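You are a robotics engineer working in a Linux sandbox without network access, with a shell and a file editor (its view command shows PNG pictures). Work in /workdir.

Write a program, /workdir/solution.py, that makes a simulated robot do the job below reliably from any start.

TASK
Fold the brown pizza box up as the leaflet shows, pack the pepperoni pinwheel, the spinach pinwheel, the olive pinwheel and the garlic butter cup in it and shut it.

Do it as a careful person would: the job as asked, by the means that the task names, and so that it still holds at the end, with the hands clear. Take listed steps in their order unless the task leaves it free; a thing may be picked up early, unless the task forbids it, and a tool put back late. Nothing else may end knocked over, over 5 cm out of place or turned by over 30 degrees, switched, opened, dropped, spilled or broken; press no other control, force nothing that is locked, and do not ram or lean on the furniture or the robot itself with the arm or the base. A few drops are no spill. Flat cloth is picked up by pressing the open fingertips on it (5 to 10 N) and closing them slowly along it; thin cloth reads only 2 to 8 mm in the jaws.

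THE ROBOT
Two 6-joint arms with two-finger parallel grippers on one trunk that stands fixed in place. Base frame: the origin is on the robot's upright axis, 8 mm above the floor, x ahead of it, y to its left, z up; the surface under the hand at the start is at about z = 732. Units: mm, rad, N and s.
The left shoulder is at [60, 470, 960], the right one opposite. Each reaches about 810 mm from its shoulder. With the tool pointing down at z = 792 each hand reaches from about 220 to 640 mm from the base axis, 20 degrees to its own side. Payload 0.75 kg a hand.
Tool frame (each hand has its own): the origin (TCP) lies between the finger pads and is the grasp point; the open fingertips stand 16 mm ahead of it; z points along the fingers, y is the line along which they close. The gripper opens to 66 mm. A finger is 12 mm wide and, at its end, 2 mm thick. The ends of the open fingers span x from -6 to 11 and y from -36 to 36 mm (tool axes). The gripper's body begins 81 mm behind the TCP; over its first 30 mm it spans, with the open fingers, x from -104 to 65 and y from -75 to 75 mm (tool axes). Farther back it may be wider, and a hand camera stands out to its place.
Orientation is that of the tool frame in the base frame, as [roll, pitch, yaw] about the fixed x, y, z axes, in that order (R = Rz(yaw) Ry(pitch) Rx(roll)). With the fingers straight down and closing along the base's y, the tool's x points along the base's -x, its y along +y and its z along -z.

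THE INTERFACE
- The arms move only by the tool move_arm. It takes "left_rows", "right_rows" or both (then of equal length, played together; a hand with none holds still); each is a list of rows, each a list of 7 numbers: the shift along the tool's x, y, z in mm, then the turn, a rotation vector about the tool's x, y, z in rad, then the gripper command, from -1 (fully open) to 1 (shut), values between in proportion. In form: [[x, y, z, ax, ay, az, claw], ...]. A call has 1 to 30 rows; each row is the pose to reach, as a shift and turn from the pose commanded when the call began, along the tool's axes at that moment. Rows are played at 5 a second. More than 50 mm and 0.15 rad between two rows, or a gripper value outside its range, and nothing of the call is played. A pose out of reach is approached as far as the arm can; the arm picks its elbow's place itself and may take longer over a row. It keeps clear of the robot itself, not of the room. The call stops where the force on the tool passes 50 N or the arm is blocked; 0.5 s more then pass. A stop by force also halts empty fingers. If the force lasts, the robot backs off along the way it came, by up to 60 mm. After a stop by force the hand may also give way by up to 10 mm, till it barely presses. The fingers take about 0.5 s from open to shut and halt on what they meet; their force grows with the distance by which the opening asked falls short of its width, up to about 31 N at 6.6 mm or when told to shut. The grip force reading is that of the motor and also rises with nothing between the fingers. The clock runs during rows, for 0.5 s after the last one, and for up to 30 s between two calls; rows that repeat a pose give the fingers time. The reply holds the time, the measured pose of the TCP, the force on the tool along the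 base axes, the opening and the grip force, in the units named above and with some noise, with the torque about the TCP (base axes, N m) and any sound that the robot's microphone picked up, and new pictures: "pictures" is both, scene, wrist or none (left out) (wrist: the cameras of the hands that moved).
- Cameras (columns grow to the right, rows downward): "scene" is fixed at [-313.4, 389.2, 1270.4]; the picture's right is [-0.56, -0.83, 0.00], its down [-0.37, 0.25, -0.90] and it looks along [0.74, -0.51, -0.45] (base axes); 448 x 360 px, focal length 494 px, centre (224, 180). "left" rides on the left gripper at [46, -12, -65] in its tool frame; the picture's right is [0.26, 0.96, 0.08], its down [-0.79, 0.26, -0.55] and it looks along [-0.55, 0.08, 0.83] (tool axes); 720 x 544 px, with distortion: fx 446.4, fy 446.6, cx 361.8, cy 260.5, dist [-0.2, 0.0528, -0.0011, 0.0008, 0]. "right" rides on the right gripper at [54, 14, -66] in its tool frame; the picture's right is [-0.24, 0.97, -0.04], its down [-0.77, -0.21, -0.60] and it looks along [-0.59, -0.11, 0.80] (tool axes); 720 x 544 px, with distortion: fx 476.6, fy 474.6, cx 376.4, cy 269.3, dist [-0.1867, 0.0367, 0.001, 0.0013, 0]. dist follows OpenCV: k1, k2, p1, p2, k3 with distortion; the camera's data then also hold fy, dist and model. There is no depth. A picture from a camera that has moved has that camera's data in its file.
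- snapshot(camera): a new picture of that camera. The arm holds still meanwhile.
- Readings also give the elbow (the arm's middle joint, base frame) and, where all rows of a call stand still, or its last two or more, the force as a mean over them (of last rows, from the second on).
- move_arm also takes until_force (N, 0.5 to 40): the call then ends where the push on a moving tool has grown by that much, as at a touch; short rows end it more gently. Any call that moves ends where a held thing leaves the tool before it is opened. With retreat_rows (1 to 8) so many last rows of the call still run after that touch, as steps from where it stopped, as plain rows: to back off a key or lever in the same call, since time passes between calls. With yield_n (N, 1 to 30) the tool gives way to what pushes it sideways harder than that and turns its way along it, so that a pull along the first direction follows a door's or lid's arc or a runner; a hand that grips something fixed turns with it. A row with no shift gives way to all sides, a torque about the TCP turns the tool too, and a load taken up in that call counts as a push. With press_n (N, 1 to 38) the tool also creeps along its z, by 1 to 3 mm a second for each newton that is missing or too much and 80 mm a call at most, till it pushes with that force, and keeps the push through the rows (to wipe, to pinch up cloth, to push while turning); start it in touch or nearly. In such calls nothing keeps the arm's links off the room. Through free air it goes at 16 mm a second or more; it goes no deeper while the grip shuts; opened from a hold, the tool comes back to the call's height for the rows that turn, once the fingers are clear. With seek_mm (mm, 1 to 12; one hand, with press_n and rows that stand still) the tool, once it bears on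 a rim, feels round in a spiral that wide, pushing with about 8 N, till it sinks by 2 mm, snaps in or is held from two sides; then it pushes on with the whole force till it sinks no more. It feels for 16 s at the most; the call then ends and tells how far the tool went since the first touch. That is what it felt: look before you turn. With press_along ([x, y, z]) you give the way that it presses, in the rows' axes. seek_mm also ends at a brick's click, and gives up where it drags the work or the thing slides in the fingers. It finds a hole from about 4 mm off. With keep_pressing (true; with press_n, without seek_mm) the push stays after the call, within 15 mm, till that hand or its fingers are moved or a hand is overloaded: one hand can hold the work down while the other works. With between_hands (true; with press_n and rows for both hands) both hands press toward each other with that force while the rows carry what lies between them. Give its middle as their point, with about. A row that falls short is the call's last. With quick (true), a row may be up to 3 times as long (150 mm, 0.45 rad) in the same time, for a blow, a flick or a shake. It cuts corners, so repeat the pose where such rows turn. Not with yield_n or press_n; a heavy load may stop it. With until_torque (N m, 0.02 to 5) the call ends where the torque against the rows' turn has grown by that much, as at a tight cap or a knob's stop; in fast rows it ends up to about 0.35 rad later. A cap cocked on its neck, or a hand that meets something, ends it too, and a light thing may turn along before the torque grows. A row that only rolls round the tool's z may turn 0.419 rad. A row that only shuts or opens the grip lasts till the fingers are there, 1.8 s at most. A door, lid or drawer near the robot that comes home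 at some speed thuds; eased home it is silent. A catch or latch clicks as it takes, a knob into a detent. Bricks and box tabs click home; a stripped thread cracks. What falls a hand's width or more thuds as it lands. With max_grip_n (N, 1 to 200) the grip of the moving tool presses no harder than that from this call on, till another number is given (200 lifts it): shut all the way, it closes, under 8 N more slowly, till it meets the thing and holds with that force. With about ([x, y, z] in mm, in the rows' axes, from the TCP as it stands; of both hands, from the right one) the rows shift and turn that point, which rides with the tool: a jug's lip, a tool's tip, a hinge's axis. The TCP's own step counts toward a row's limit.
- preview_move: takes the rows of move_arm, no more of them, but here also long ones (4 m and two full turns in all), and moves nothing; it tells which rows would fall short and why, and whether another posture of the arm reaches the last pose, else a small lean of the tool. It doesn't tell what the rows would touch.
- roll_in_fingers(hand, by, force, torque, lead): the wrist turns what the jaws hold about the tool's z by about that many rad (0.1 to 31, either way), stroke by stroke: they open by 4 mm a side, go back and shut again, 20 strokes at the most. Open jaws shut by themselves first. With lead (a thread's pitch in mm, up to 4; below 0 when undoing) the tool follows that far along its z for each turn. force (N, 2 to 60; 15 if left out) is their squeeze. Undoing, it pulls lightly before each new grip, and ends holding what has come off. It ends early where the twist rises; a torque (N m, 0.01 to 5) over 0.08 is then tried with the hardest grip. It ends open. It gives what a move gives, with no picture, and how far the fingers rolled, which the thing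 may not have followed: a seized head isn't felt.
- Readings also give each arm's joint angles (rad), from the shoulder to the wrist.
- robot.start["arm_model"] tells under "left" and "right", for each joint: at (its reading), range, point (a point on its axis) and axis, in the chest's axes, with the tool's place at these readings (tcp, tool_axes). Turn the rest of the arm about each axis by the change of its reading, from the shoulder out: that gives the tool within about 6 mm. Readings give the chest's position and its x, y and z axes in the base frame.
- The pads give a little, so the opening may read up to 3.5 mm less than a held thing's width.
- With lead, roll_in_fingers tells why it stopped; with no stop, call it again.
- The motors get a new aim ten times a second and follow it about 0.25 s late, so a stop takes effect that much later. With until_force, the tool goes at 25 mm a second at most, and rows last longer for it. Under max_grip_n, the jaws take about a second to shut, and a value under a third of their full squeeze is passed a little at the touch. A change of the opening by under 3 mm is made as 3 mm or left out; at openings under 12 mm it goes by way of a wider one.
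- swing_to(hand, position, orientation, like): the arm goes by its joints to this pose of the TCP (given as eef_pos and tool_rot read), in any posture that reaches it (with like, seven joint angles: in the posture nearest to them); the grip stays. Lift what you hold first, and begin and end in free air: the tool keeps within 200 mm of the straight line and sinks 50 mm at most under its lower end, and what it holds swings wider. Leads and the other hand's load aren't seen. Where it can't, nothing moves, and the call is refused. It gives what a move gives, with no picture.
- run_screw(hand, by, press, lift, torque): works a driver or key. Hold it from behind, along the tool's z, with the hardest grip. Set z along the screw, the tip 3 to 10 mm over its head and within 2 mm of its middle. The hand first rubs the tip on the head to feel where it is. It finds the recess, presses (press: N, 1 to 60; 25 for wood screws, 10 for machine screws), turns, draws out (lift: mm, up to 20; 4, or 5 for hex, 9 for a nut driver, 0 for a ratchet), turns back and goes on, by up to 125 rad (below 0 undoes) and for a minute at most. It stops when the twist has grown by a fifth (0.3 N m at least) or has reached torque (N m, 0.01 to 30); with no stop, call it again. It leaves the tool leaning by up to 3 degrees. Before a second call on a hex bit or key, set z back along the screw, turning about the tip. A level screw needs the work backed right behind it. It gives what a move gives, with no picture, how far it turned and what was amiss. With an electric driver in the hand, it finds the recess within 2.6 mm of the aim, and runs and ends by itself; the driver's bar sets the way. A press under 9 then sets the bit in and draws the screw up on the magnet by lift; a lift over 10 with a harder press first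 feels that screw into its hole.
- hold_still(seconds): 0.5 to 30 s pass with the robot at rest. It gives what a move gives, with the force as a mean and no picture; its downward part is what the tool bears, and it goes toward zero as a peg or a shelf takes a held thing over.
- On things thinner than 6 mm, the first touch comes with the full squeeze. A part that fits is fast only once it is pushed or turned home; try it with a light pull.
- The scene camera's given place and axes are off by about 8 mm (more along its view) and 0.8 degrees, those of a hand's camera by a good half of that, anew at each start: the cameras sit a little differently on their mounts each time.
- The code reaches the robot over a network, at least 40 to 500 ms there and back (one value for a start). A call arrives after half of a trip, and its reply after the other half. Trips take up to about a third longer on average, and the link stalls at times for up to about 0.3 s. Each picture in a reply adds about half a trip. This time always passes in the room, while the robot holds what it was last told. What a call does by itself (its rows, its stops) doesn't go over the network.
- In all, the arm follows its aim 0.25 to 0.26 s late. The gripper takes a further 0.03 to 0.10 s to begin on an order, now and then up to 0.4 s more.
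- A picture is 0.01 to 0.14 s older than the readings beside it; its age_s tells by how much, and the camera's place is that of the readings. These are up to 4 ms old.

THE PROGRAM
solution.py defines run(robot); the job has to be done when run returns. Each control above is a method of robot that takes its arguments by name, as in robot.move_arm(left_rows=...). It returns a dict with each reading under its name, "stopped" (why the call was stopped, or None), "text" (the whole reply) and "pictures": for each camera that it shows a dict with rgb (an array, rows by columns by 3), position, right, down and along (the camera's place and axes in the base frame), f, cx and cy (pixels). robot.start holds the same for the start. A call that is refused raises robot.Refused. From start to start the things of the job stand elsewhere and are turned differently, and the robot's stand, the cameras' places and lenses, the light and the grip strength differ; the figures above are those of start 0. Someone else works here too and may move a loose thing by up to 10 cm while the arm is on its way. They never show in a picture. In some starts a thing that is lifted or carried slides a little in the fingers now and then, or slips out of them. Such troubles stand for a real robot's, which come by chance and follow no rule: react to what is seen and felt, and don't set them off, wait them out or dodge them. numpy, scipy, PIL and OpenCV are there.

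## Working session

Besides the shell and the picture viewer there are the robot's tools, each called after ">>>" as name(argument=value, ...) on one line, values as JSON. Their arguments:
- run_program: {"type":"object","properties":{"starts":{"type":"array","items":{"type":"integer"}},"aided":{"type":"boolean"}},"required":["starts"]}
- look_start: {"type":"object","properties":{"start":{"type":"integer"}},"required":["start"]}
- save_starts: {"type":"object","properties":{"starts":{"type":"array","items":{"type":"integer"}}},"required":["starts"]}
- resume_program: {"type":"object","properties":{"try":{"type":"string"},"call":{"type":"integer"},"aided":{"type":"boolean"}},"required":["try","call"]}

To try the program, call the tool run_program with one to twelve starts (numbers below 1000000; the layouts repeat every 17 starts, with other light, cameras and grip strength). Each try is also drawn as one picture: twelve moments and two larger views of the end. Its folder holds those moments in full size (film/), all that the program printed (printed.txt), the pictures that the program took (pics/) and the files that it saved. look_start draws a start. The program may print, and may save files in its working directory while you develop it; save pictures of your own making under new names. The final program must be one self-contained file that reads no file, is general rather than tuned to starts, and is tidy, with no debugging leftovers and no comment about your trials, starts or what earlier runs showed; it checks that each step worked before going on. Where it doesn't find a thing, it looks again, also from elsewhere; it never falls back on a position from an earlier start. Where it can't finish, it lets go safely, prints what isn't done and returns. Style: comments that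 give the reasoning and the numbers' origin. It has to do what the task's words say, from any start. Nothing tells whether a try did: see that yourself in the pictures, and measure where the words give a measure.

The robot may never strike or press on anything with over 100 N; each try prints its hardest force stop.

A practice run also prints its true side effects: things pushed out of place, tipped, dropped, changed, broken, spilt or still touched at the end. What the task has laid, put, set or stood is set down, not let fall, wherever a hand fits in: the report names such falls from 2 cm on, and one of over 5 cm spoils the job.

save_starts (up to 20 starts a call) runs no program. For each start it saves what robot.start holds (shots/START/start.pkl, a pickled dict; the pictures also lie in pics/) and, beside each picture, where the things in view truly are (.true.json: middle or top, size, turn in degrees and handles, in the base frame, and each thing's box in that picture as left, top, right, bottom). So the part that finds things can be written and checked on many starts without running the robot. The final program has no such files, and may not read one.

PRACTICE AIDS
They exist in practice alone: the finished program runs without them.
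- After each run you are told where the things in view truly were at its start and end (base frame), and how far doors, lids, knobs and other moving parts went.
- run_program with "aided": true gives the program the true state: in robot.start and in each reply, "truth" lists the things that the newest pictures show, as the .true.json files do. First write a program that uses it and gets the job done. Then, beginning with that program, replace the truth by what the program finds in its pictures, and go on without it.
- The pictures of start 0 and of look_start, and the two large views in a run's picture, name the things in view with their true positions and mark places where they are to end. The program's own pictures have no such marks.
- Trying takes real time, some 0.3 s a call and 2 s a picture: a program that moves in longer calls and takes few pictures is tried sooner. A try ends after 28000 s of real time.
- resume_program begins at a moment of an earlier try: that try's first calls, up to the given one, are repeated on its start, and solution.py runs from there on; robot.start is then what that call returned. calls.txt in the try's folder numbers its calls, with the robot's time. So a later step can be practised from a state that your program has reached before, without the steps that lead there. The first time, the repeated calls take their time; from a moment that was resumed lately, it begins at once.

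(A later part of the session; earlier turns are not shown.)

>>> resume_program(try="runs/047_start102", call=312, aided=true)

```text
start 102: the program ran to its end; ended at 1014 s after 60 calls; force stops 0; side effects: side order is still touched; picture: runs/048_start102/film.png
truly, at the start (base frame, mm): brown pizza box middle [339.0, -142.0, 733.0], turned 172.0 degrees; pepperoni pinwheel middle [563.0, 156.0, 742.0], turned 90.0 degrees; brown pizza box inside top [338.0, -144.0, 735.0], turned 172.0 degrees; garlic butter cup middle [390.0, 123.0, 743.0], turned -80.0 degrees; brown pizza box front wall middle [356.0, -21.0, 733.0], turned to -0.0 degrees (shut 90.0, open 0.0); brown pizza box inner wall middle [364.0, 36.0, 733.0], turned to 0.0 degrees (shut 90.0, open 0.0); brown pizza box wall top middle [360.0, 8.0, 733.0], turned to -0.0 degrees (shut 90.0, open 0.0); brown pizza box left side middle [455.0, -158.0, 733.0], turned to 0.0 degrees (shut 90.0, open 0.0); brown pizza box back wall middle [321.0, -263.0, 733.0], turned to -0.0 degrees (shut 90.0, open 0.0); brown pizza box left front ear middle [472.0, -37.0, 733.0], turned to -0.0 degrees (shut 90.0, open 0.0); brown pizza box left back ear middle [437.0, -279.0, 733.0], turned to 0.0 degrees (shut 90.0, open 0.0); brown pizza box lid middle [305.0, -379.0, 733.0], turned to 0.0 degrees (shut 90.0, open 0.0); brown pizza box right lid wing middle [198.0, -367.0, 733.0], turned to 0.0 degrees (shut 90.0, open 0.0); brown pizza box left lid wing middle [411.0, -397.0, 733.0], turned to 0.0 degrees (shut 90.0, open 0.0); pizza box leaflet middle [743.0, -100.0, 864.0], turned -84.0 degrees
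truly, at the end (base frame, mm): brown pizza box middle [375.0, 141.0, 733.0], turned -179.0 degrees; pepperoni pinwheel middle [491.0, 394.0, 742.0], turned 112.0 degrees; brown pizza box inside top [375.0, 139.0, 735.0], turned -179.0 degrees; spinach pinwheel middle [566.0, 397.0, 742.0], turned 63.0 degrees; olive pinwheel middle [571.0, 481.0, 742.0], turned 95.0 degrees; garlic butter cup middle [408.0, 395.0, 743.0], turned -46.0 degrees; brown pizza box inner wall middle [374.0, 230.0, 760.0], turned to 97.8 degrees (shut 90.0, open 0.0); brown pizza box front wall middle [374.0, 237.0, 759.0], turned to 89.5 degrees (shut 90.0, open 0.0); brown pizza box wall top middle [374.0, 234.0, 785.0], turned to 81.3 degrees (shut 90.0, open 0.0); brown pizza box right side middle [283.0, 139.0, 759.0], turned to 88.9 degrees (shut 90.0, open 0.0); brown pizza box left side middle [467.0, 142.0, 759.0], turned to 88.8 degrees (shut 90.0, open 0.0); brown pizza box right front ear middle [312.0, 233.0, 759.0], turned to 89.6 degrees (shut 90.0, open 0.0); brown pizza box left front ear middle [437.0, 235.0, 759.0], turned to 89.6 degrees (shut 90.0, open 0.0); brown pizza box right back ear middle [313.0, 43.0, 759.0], turned to 83.6 degrees (shut 90.0, open 0.0); brown pizza box left back ear middle [440.0, 44.0, 759.0], turned to 82.0 degrees (shut 90.0, open 0.0); brown pizza box back wall middle [377.0, 21.0, 744.0], turned to 25.3 degrees (shut 90.0, open 0.0)
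truly, parts that move: brown pizza box front wall turns from 90 (shut) to 0 (open) degrees: -0 at the start, -0 to 92.3 on the way, 89.5 at the end; brown pizza box inner wall turns from 90 (shut) to 0 (open) degrees: 0 at the start, -0.1 to 111.5 on the way, 97.8 at the end; brown pizza box wall top turns from 90 (shut) to 0 (open) degrees: -0 at the start, -0.1 to 97.3 on the way, 81.3 at the end; brown pizza box left side turns from 90 (shut) to 0 (open) degrees: 0 at the start, 0 to 140.7 on the way, 88.8 at the end; brown pizza box back wall turns from 90 (shut) to 0 (open) degrees: -0 at the start, -0 to 90.5 on the way, 25.3 at the end; brown pizza box left front ear turns from 90 (shut) to 0 (open) degrees: -0 at the start, -12.8 to 138.2 on the way, 89.6 at the end; brown pizza box left back ear turns from 90 (shut) to 0 (open) degrees: 0 at the start, -12.8 to 138.4 on the way, 82 at the end; brown pizza box lid turns from 90 (shut) to 0 (open) degrees: 0 at the start, 0 to 15.3 on the way, 0.1 at the end
```

```bash
cd /workdir; ./pr '^(TROUBLE|CRASH)|DONE|END|L FAIL|Error|Failed|#' 170; ./seg 048_102 313 350 150 'bend|right_sides' | sed '/DONE roll/q'
```

```text
== runs/048_start102
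 # 339 ['heard: click, click']
[346 934s] DONE roll | 389 2 733 yaw 1 front=90 top=81 inner=98 fS=89 fFE=90 fBE=82 nS=89 nFE=90 nBE=83
[369 1004s] L FAIL raise_back:1287<crease_back:1299 | 375 141 733 yaw 1 front=90 top=81 inner=98 back=90 lid=15 flap=1 fS=89 fFE?90 fBE=90 nS=89 nFE?90 nBE=90
TROUBLE 372 the back wall does not come up [('attempt', 1566), ('crease_back', 1299), ('raise_back', 1289)]
CRASH Traceback (most recent call last):
 raise Failed("the back wall does not come up")
<run_path>.Failed: the back wall does not come up
 if NORETRY: raise RuntimeError
RuntimeError
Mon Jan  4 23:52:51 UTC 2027
[325 867s] P roll_over:1234 l[30 120 80] d[-0.2 1.2 -0.1] F[-6 6 -0] g45/0.1 | 388 3 733 yaw 1 front=88 top=4 inner=3 fS=82 fFE=89 fBE=82 nS=83 nFE=89
[326 870s] P roll_over:1241 l[30 100 76] d[0.3 3.1 -0.8] F[-7 10 2] g44/0.0 | front=92 top=17 inner=12 fFE=105 nFE=108
[327 872s] P roll_over:1241 l[30 89 67] d[0 -2.8 2.3] F[-2 6 6] g45/0.3 | top=36 fFE=102 nFE=105
[328 874s] P roll_over:1241 l[30 87 56] d[0 -3.7 1] F[-2 2 7] g45/1.3 | front=87 top=61 inner=13 fS=83 fFE=93 nFE=93
[329 878s] P roll_over:1241 l[30 88 46] d[-0.1 -1.7 -1.3] F[0 -1 6] g45/1.3 | front=84 top=82 fS=87 fFE=89 nS=87 nFE=89
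[330 880s] P roll_over:1241 l[30 87 39] d[-0.1 4 -0.5] F[-8 7 12] g39/0.1 | front=82 top=84 inner=30 fS=90 nS=90
[331 882s] P roll_over:1241 l[31 89 24] d[0.6 6.6 -4] F[-7 5 6] g43/0.6 | front=88 top=97 inner=41 fFE=90 nFE=90
[332 885s] P roll_over:1242 r[3 -89 71] d[-0.5 2.2 1.7] F[5 4 -2] g66/0.0 | inner=42
[333 889s] P roll_over:1244 l[30 87 4] d[0.5 2.3 -1] F[-4 6 6] g30/0.7 | 388 6 733 yaw 1 front=89 inner=61
[334 892s] P roll_over:1245 l[30 91 9] d[0 -2.1 2.5] F[8 -8 -2] g9/32.6 | 388 2 735 yaw 1 tilt 1 front=90 top=69 inner=111 back=1 fS=88 nS=88
[336 905s] P lock_tabs:1253 r[-69 92 86] d[1.2 0 2] F[-3 -13 -0] g0/25.3 | inner=112
[337] L roll_over:1246 n36 1.00 e[0.5 -0.2 -0.3] top:90/69 inner:90/112
[338 908s] P lock_tabs:1256 r[-69 92 58] d[0.6 0.3 4.1] F[-2 -7 4] g0/26.0 | 
# 339 ['heard: click, click']
[339 915s] P lock_tabs:1258 r[-71 92 53] d[-1.3 0.1 -0.9] F[2 4 25] g0/26.4 l[31 94 9] d[1 -2 3.1] F[4 -4 -6] g9/10.6 | 390 2 736 yaw 1 tilt 2 top=82 
[341 924s] P lock_tabs:1263 r[-71 -39 87] d[-0.8 -0.5 3.5] F[2 8 -1] g0/26.0 | 389 2 736 yaw 1 tilt 2 inner=98
[342 926s] P lock_tabs:1265 l[31 93 15] d[1.3 -0.9 1.3] F[6 -6 -3] g66/0.0 | 389 2 733 yaw 1 top=81
[343 928s] P lock_tabs:1268 l[31 93 105] d[1 -0.5 1.6] F[-1 -0 -4] g66/0.2 | 
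[344 933s] P lock_tabs:1269 l[-37 323 181] d[0.8 -1.6 1] F[6 -2 -1] g66/0.1 | 
[346 934s] DONE roll | 
```

```bash
cd /workdir && wc -l src/*.py && cat mk
```

```text
   93 src/10_geom.py
  263 src/20_arm.py
  146 src/30_cam.py
  113 src/40_box.py
  167 src/50_see.py
   69 src/60_food.py
  139 src/70_job.py
  378 src/75_fold.py
  156 src/80_pack.py
   59 src/90_run.py
 1583 total
#!/usr/bin/env python3
"""./mk step,from-to,... [run_prefix after_step] [-n] : builds the dev solution.py (optionally for resume_program); -n = no retries"""
import sys,glob,pickle,base64,ast,os,re
os.chdir('/workdir'); nr='-n' in sys.argv; A=[a for a in sys.argv if a!='-n']
src=''.join(open(f).read() for f in sorted(glob.glob('src/*.py'))+['dev/dbg.py','dev/dev.py','dev/exp.py'])
K=re.search(r"KEYS='(.*?)'",src)[1].split(); steps=[]
for a in A[1].split(','): steps+=K if a=='all' else K[K.index(a.split('-')[0]):K.index(a.split('-')[1])+1] if '-' in a else [a]
base,state=0,None
if len(A)>2:
    state=[]
    for r,k in zip(A[2::2],A[3::2]):
        d=glob.glob('runs/'+r.replace('_','*'))[0]; b,st=pickle.load(open(f'{d}/after_{k}.pkl','rb')); print('resume',d,b)
        t=float(re.search(r' (\d+)s\] DONE '+k+r'\b',open(d+'/printed.txt').read())[1]); state.append((t,b,k,base64.b64encode(pickle.dumps(st))))
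src+=f"\nBASE={base}\nSTATE={state!r}\nSTEPS={steps}\nNORETRY={nr}\n"
ast.parse(src); open('solution.py','w').write(src)
```

```bash
cd /workdir && cat src/10_geom.py src/20_arm.py
```

```text
import itertools
import re
from contextlib import suppress

import cv2
import numpy as np
from scipy.optimize import least_squares
from scipy.spatial.transform import Rotation

HANDS = ("left", "right")
X, Y, Z = np.eye(3)
LEVEL = X + Y  # as a factor, it drops the height


class Failed(Exception):
    """A step could not be finished; the text says which."""


# --------------------------------------------------------------------------- geometry

def vec(*values):
    return np.array(values, float)


def unit(v):
    return v / (np.linalg.norm(v, axis=-1, keepdims=True) + 1e-12)


def dot(a, b):
    return (a * b).sum(-1)


def norm(v):
    return np.linalg.norm(v, axis=-1)


def sin(degrees):
    return np.sin(np.radians(degrees))


def cos(degrees):
    return np.cos(np.radians(degrees))


def rot(rotvec):
    return cv2.Rodrigues(np.asarray(rotvec, float))[0]


def turn(axis, degrees):
    return rot(np.asarray(axis, float) * np.radians(degrees))


def rotvec(matrix):
    return Rotation.from_matrix(matrix).as_rotvec()


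def frame(axes=np.eye(3), origin=(0, 0, 0)):
    """A rigid pose as a 4 x 4 matrix."""
    pose = np.eye(4)
    pose[:3, :3], pose[:3, 3] = axes, origin
    return pose


def shift(by):
    return frame(origin=by)


def inverse(pose):
    return frame(pose[:3, :3].T, -pose[:3, :3].T @ pose[:3, 3])


def apply(pose, points):
    return np.asarray(points, float) @ pose[:3, :3].T + pose[:3, 3]


def nudge(change):
    """A small pose change from three shifts in mm and three turns in mrad."""
    return frame(rot(change[3:6] / 1000), change[:3])


def hinge(point, axis, degrees):
    """The turn about a line."""
    axes = turn(axis, degrees)
    return frame(axes, point - axes @ point)


def pointing(along, camera_side):
    """Tool axes with the fingers along one direction and the camera toward another."""
    z = unit(np.asarray(along, float))
    y = unit(np.cross(z, camera_side))
    return np.column_stack([np.cross(y, z), y, z])


# --------------------------------------------------------------------------- arms

OPEN = 66.0
WRIST_TO_TOOL = 200
TIP = vec(3, 0, 16.2)  # middle of the shut fingertips in the tool frame


def tip_at(point, axes, side=0.0):
    """The tool pose that puts a fingertip, `side` mm along the tool's y, on a point."""
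    return frame(axes, np.asarray(point, float) - axes @ (TIP + side * Y))


class Arm:
    """Kinematics of one arm, with the errors of its joints.

    Joint angles are always as the motors read them. `read_pose` is the pose that the robot
    would report for them, `pose` the true one, which differs by the joints' zero offsets.
    """

    JOINTS = [0, 1, 3, 4, 5, 6]  # the third of the seven readings is a dummy
    # A joint stops short of its command by sag * load + direction * (drag + load_drag * |load|),
    # in rad, with the load of gravity in N m. Fitted to free moves; the rest is about 1 mm.
    SAG = vec(0, 3.2, 1.6, 12, 2.5, 0) / 1000
    DRAG = vec(2.8, 9, 5.3, 1.9, 4, 2) / 1000
    LOAD_DRAG = vec(0, 1.4, 0.5, 2.2, 0, 0) / 1000
    STIFFNESS = vec(150, 195, 300, 50, 120, 30)  # N m / rad, from pressing on the table

    def __init__(self, name, start):
        model, chest = start["arm_model"][name], np.array(start["chest position"])
        self.name, self.side = name, 1 if name == "left" else -1
        self.zero = np.array(model["at"])[self.JOINTS]
        self.limits = np.array(model["range"])[self.JOINTS] + [0.08, -0.08]
        self.limits[2, 0] = 0.3  # the elbow is straight at 0.2 rad
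        self.points = np.array(model["point"])[self.JOINTS] + chest
        self.axes = unit(np.array(model["axis"])[self.JOINTS])
        self.tool = frame(rot(rotvec(np.array(model["tool_axes"]).T)), model["tcp"] + chest)
        self.offsets = np.zeros(6)
        self.read(start)
        self.command = self.read_pose(self.q)  # the pose that the robot was last told
        self.aim = self.q.copy()  # where the joints are meant to be
        self.heading = np.zeros(6)  # which way each joint went last, -1 to 1
        self.push = np.zeros(3)  # the force that the tool is meant to exert
        self.opening = OPEN

    def read(self, reply):
        read = frame(Rotation.from_euler("xyz", reply[self.name + "_tool_rot"]).as_matrix(),
                     reply[self.name + "_eef_pos"])
        # The pose is reported more finely than the angles, so these are refined from it.
        angles = np.array(reply[self.name + "_joint angles"])[self.JOINTS]
        self.q = self._solve(read, angles, limited=False)[0]
        self.gap = reply[self.name + "_finger_gap"]

    def _chain(self, q):
        """The tool's pose, and each joint's point and axis."""
        axes, origin, points, directions = np.eye(3), np.zeros(3), [], []
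        for point, axis, angle in zip(self.points, self.axes, q - self.zero):
            points.append(axes @ point + origin)
            directions.append(axes @ axis)
            axes = axes @ rot(axis * angle)
            origin = points[-1] - axes @ point
        return frame(axes, origin) @ self.tool, np.array(points), np.array(directions)

    def read_pose(self, q):
        return self._chain(q)[0]

    def pose(self, q=None):
        return self.read_pose((self.q if q is None else q) + self.offsets)

    @property
    def lag(self):
        """From where the fingertips are to where they are meant to be."""
        return apply(self.pose(self.aim), TIP) - apply(self.pose(), TIP)

    def _solve(self, target, q, limited=True):
        lever = WRIST_TO_TOOL  # weighs turns against shifts
        for _ in range(40):
            pose, points, axes = self._chain(q)
            error = np.r_[target[:3, 3] - pose[:3, 3], lever * rotvec(target[:3, :3] @ pose[:3, :3].T)]
            if np.linalg.norm(error) < 0.05:
                break
            jacobian = np.vstack([np.cross(axes, pose[:3, 3] - points).T, lever * axes.T])
            step = np.linalg.solve(jacobian.T @ jacobian + 30 * np.eye(6), jacobian.T @ error)
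            q = q + step / max(1, np.abs(step).max() / 0.4)
            if limited:
                q = np.clip(q, *self.limits.T)
        return q, np.linalg.norm(error)

    def solve(self, target, near=None):
        """Joint angles for a true pose, and by how many mm they miss it."""
        if near is not None:
            q, miss = self._solve(target, near + self.offsets)
            return q - self.offsets, miss
        for roll in (0, 2, -2):
            q, miss = self.solve(target, vec(0.7, 0.4, 1.2, 0, 1.2, roll))
            if miss < 0.1:
                break
        return q, miss

    def reaches(self, pose):
        return self.solve(pose)[1] < 0.1

    def lead(self, q, heading, push):
        """How far the command has to lie beyond q to get there and exert this force."""
        pose, points, axes = self._chain(q)
        # Upper arm, forearm and hand: the last joint that bears each, its kg and its middle.
        links = ((1, 0.8, 0.4 * points[1] + 0.6 * points[2]), (2, 0.75, 0.4 * points[2] + 0.6 * points[4]),
                 (5, 0.95, apply(pose, (15, 0, -125))))
        load = sum(9.81e-3 * mass * np.cross(axes, middle - points)[:, 2] * (np.arange(6) <= last)
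                   for last, mass, middle in links)
        torque = np.cross(axes, apply(pose, TIP) - points) @ push / 1000
        return self.SAG * load + heading * (self.DRAG + self.LOAD_DRAG * np.abs(load)) + torque / self.STIFFNESS


class Way:
    """A way for one arm from where it is meant to be, as steps of joint angles, opening and force."""

    def __init__(self, arm):
        self.arm = arm
        self.steps = [np.r_[arm.aim, arm.opening, arm.push]]

    def _add(self, angles, opening, push):
        before = self.steps[-1][6:]
        after = np.r_[before[0] if opening is None else opening, before[1:] if push is None else push]
        self.steps += list(np.hstack([angles, np.linspace(before, after, len(angles) + 1)[1:]]))
        return self

    def _reach(self, pose, near):
        q, miss = self.arm.solve(pose, near)
        if miss > 3:
            raise Failed(f"the {self.arm.name} hand cannot reach {pose[:3, 3].round()}")
        return q

    def line(self, pose, speed=100, opening=None, push=None):
        """Straight to a true pose at so many mm/s; a turn counts by what it moves at 120 mm."""
        q = self.steps[-1][:6]
        begin = self.arm.pose(q)
        move, spin = pose[:3, 3] - begin[:3, 3], rotvec(begin[:3, :3].T @ pose[:3, :3])
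        count = int(max(np.linalg.norm(move), 120 * np.linalg.norm(spin)) * ROWS_PER_S / speed) + 1
        angles = []
        for part in np.arange(1, count + 1) / count:
            q = self._reach(frame(begin[:3, :3] @ rot(spin * part), begin[:3, 3] + move * part), q)
            angles.append(q)
        return self._add(angles, opening, push)

    def through(self, poses, push=None):
        """One row for each true pose, so that two hands can keep in step."""
        angles = [self.steps[-1][:6]]
        for pose in poses:
            angles.append(self._reach(pose, angles[-1]))
        return self._add(angles[1:], None, push)

    def swing(self, pose, opening=None):
        """By the joints to a true pose; for free air, where the wrist may have to unwind."""
        begin, end = self.steps[-1][:6], self._reach(pose, None)
        count = int(np.abs(end - begin).max() / 0.1) + 1
        return self._add(np.linspace(begin, end, count + 1)[1:], opening, np.zeros(3))

    def stay(self, rows=2, opening=None, push=None):
        return self._add([self.steps[-1][:6]] * rows, opening, push)

    def by(self, move, speed=100, opening=None, push=None):
        return self.line(shift(move) @ self.end, speed, opening, push)

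    @property
    def end(self):
        return self.arm.pose(self.steps[-1][:6])


ROWS_PER_S, ROWS_PER_CALL = 5, 30


class Rig:
    """Plays ways on the robot and keeps the arms' readings."""

    def __init__(self, robot):
        self.robot = robot
        self.arms = {name: Arm(name, robot.start) for name in HANDS}
        self.reply = robot.start
        self.heard = ""

    def _call(self, control, **arguments):
        """Makes one call. Where the robot stopped since it thinks a held thing gone, this gives that row."""
        try:
            self.reply = control(**arguments)
        except self.robot.Refused as refusal:
            raise Failed(f"a move was refused: {refusal}") from None
        self.heard += self.reply["text"]
        for arm in self.arms.values():
            arm.read(self.reply)
        stop = self.reply["stopped"] or ""
        if "left the tool" in stop:
            return int((re.findall(r"row (\d+)", stop) or [1])[0])
        if stop or "out of reach" in self.reply["text"]:
            raise Failed(stop or "a pose was out of reach")
        return None

    def _set_commands(self):
        """Rows count from a command that is never reported and that any stop changes, for both arms.

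        A short absolute move makes it known again.
        """
        for _ in range(3):
            if not any([self._call(self.robot.swing_to, hand=arm.name, position=arm.command[:3, 3].tolist(),
                                   orientation=Rotation.from_matrix(arm.command[:3, :3]).as_euler("xyz").tolist(),
                                   like=np.insert(arm.q, 2, 0).tolist()) for arm in self.arms.values()]):
                return
        raise Failed("the arms keep stopping")

    def anchor(self):
        """Begins afresh from where the arms are, without any push."""
        for arm in self.arms.values():
            arm.command = shift(3 * Z) @ arm.read_pose(arm.q)
        self._set_commands()
        for arm in self.arms.values():
            arm.aim, arm.push = arm.q.copy(), np.zeros(3)

    @staticmethod
    def _commands(way, length):
        """The commands, as joint angles and opening, that make the arm follow a way."""
        arm, steps = way.arm, way.steps + way.steps[-1:] * (length - len(way.steps))
        commands = [np.r_[arm._solve(arm.command, arm.aim, limited=False)[0], arm.opening]]
        for before, step in zip(steps, steps[1:]):
            arm.heading = np.clip(arm.heading + (step - before)[:6] / 0.002, -1, 1)
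            commands.append(np.r_[step[:6] + arm.lead(step[:6], arm.heading, step[7:]), step[6]])
        arm.aim, arm.opening, arm.push = steps[-1][:6], steps[-1][6], steps[-1][7:]
        return np.array(commands)

    def play(self, *ways, is_lost=lambda: False, **options):
        """Plays one way, or one for each arm together."""
        length = max(len(way.steps) for way in ways)
        commands = {way.arm: self._commands(way, length) for way in ways}
        rows = {arm: [] for arm in commands}
        for index in range(1, length):
            jumps = [inverse(arm.read_pose(c[index - 1, :6])) @ arm.read_pose(c[index, :6])
                     for arm, c in commands.items()]
            # A row may be 50 mm and 0.15 rad long.
            parts = 1 + int(max(max(np.linalg.norm(jump[:3, 3]) / 45, np.linalg.norm(rotvec(jump[:3, :3])) / 0.14)
                                for jump in jumps))
            for arm, c in commands.items():
                rows[arm] += [(arm.read_pose(row[:6]), np.clip(row[6], 0, OPEN))
                              for row in np.linspace(c[index - 1], c[index], parts + 1)[1:]]
        while rows[ways[0].arm]:
            call = {}
            for arm in rows:
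                back = inverse(arm.command)
                call[arm.name + "_rows"] = [
                    np.r_[(back @ pose)[:3, 3], rotvec((back @ pose)[:3, :3]), 1 - 2 * opening / OPEN].tolist()
                    for pose, opening in rows[arm][:ROWS_PER_CALL]]
            stopped_at = self._call(self.robot.move_arm, **call, **options)
            for arm in rows:
                played, rows[arm] = rows[arm][:stopped_at or ROWS_PER_CALL], rows[arm][stopped_at or ROWS_PER_CALL:]
                arm.command = played[-1][0]
            if stopped_at and is_lost():
                self.anchor()
                return
            if stopped_at:
                self._set_commands()

    def wait(self, seconds):
        if self._call(self.robot.hold_still, seconds=seconds):
            self._set_commands()
```

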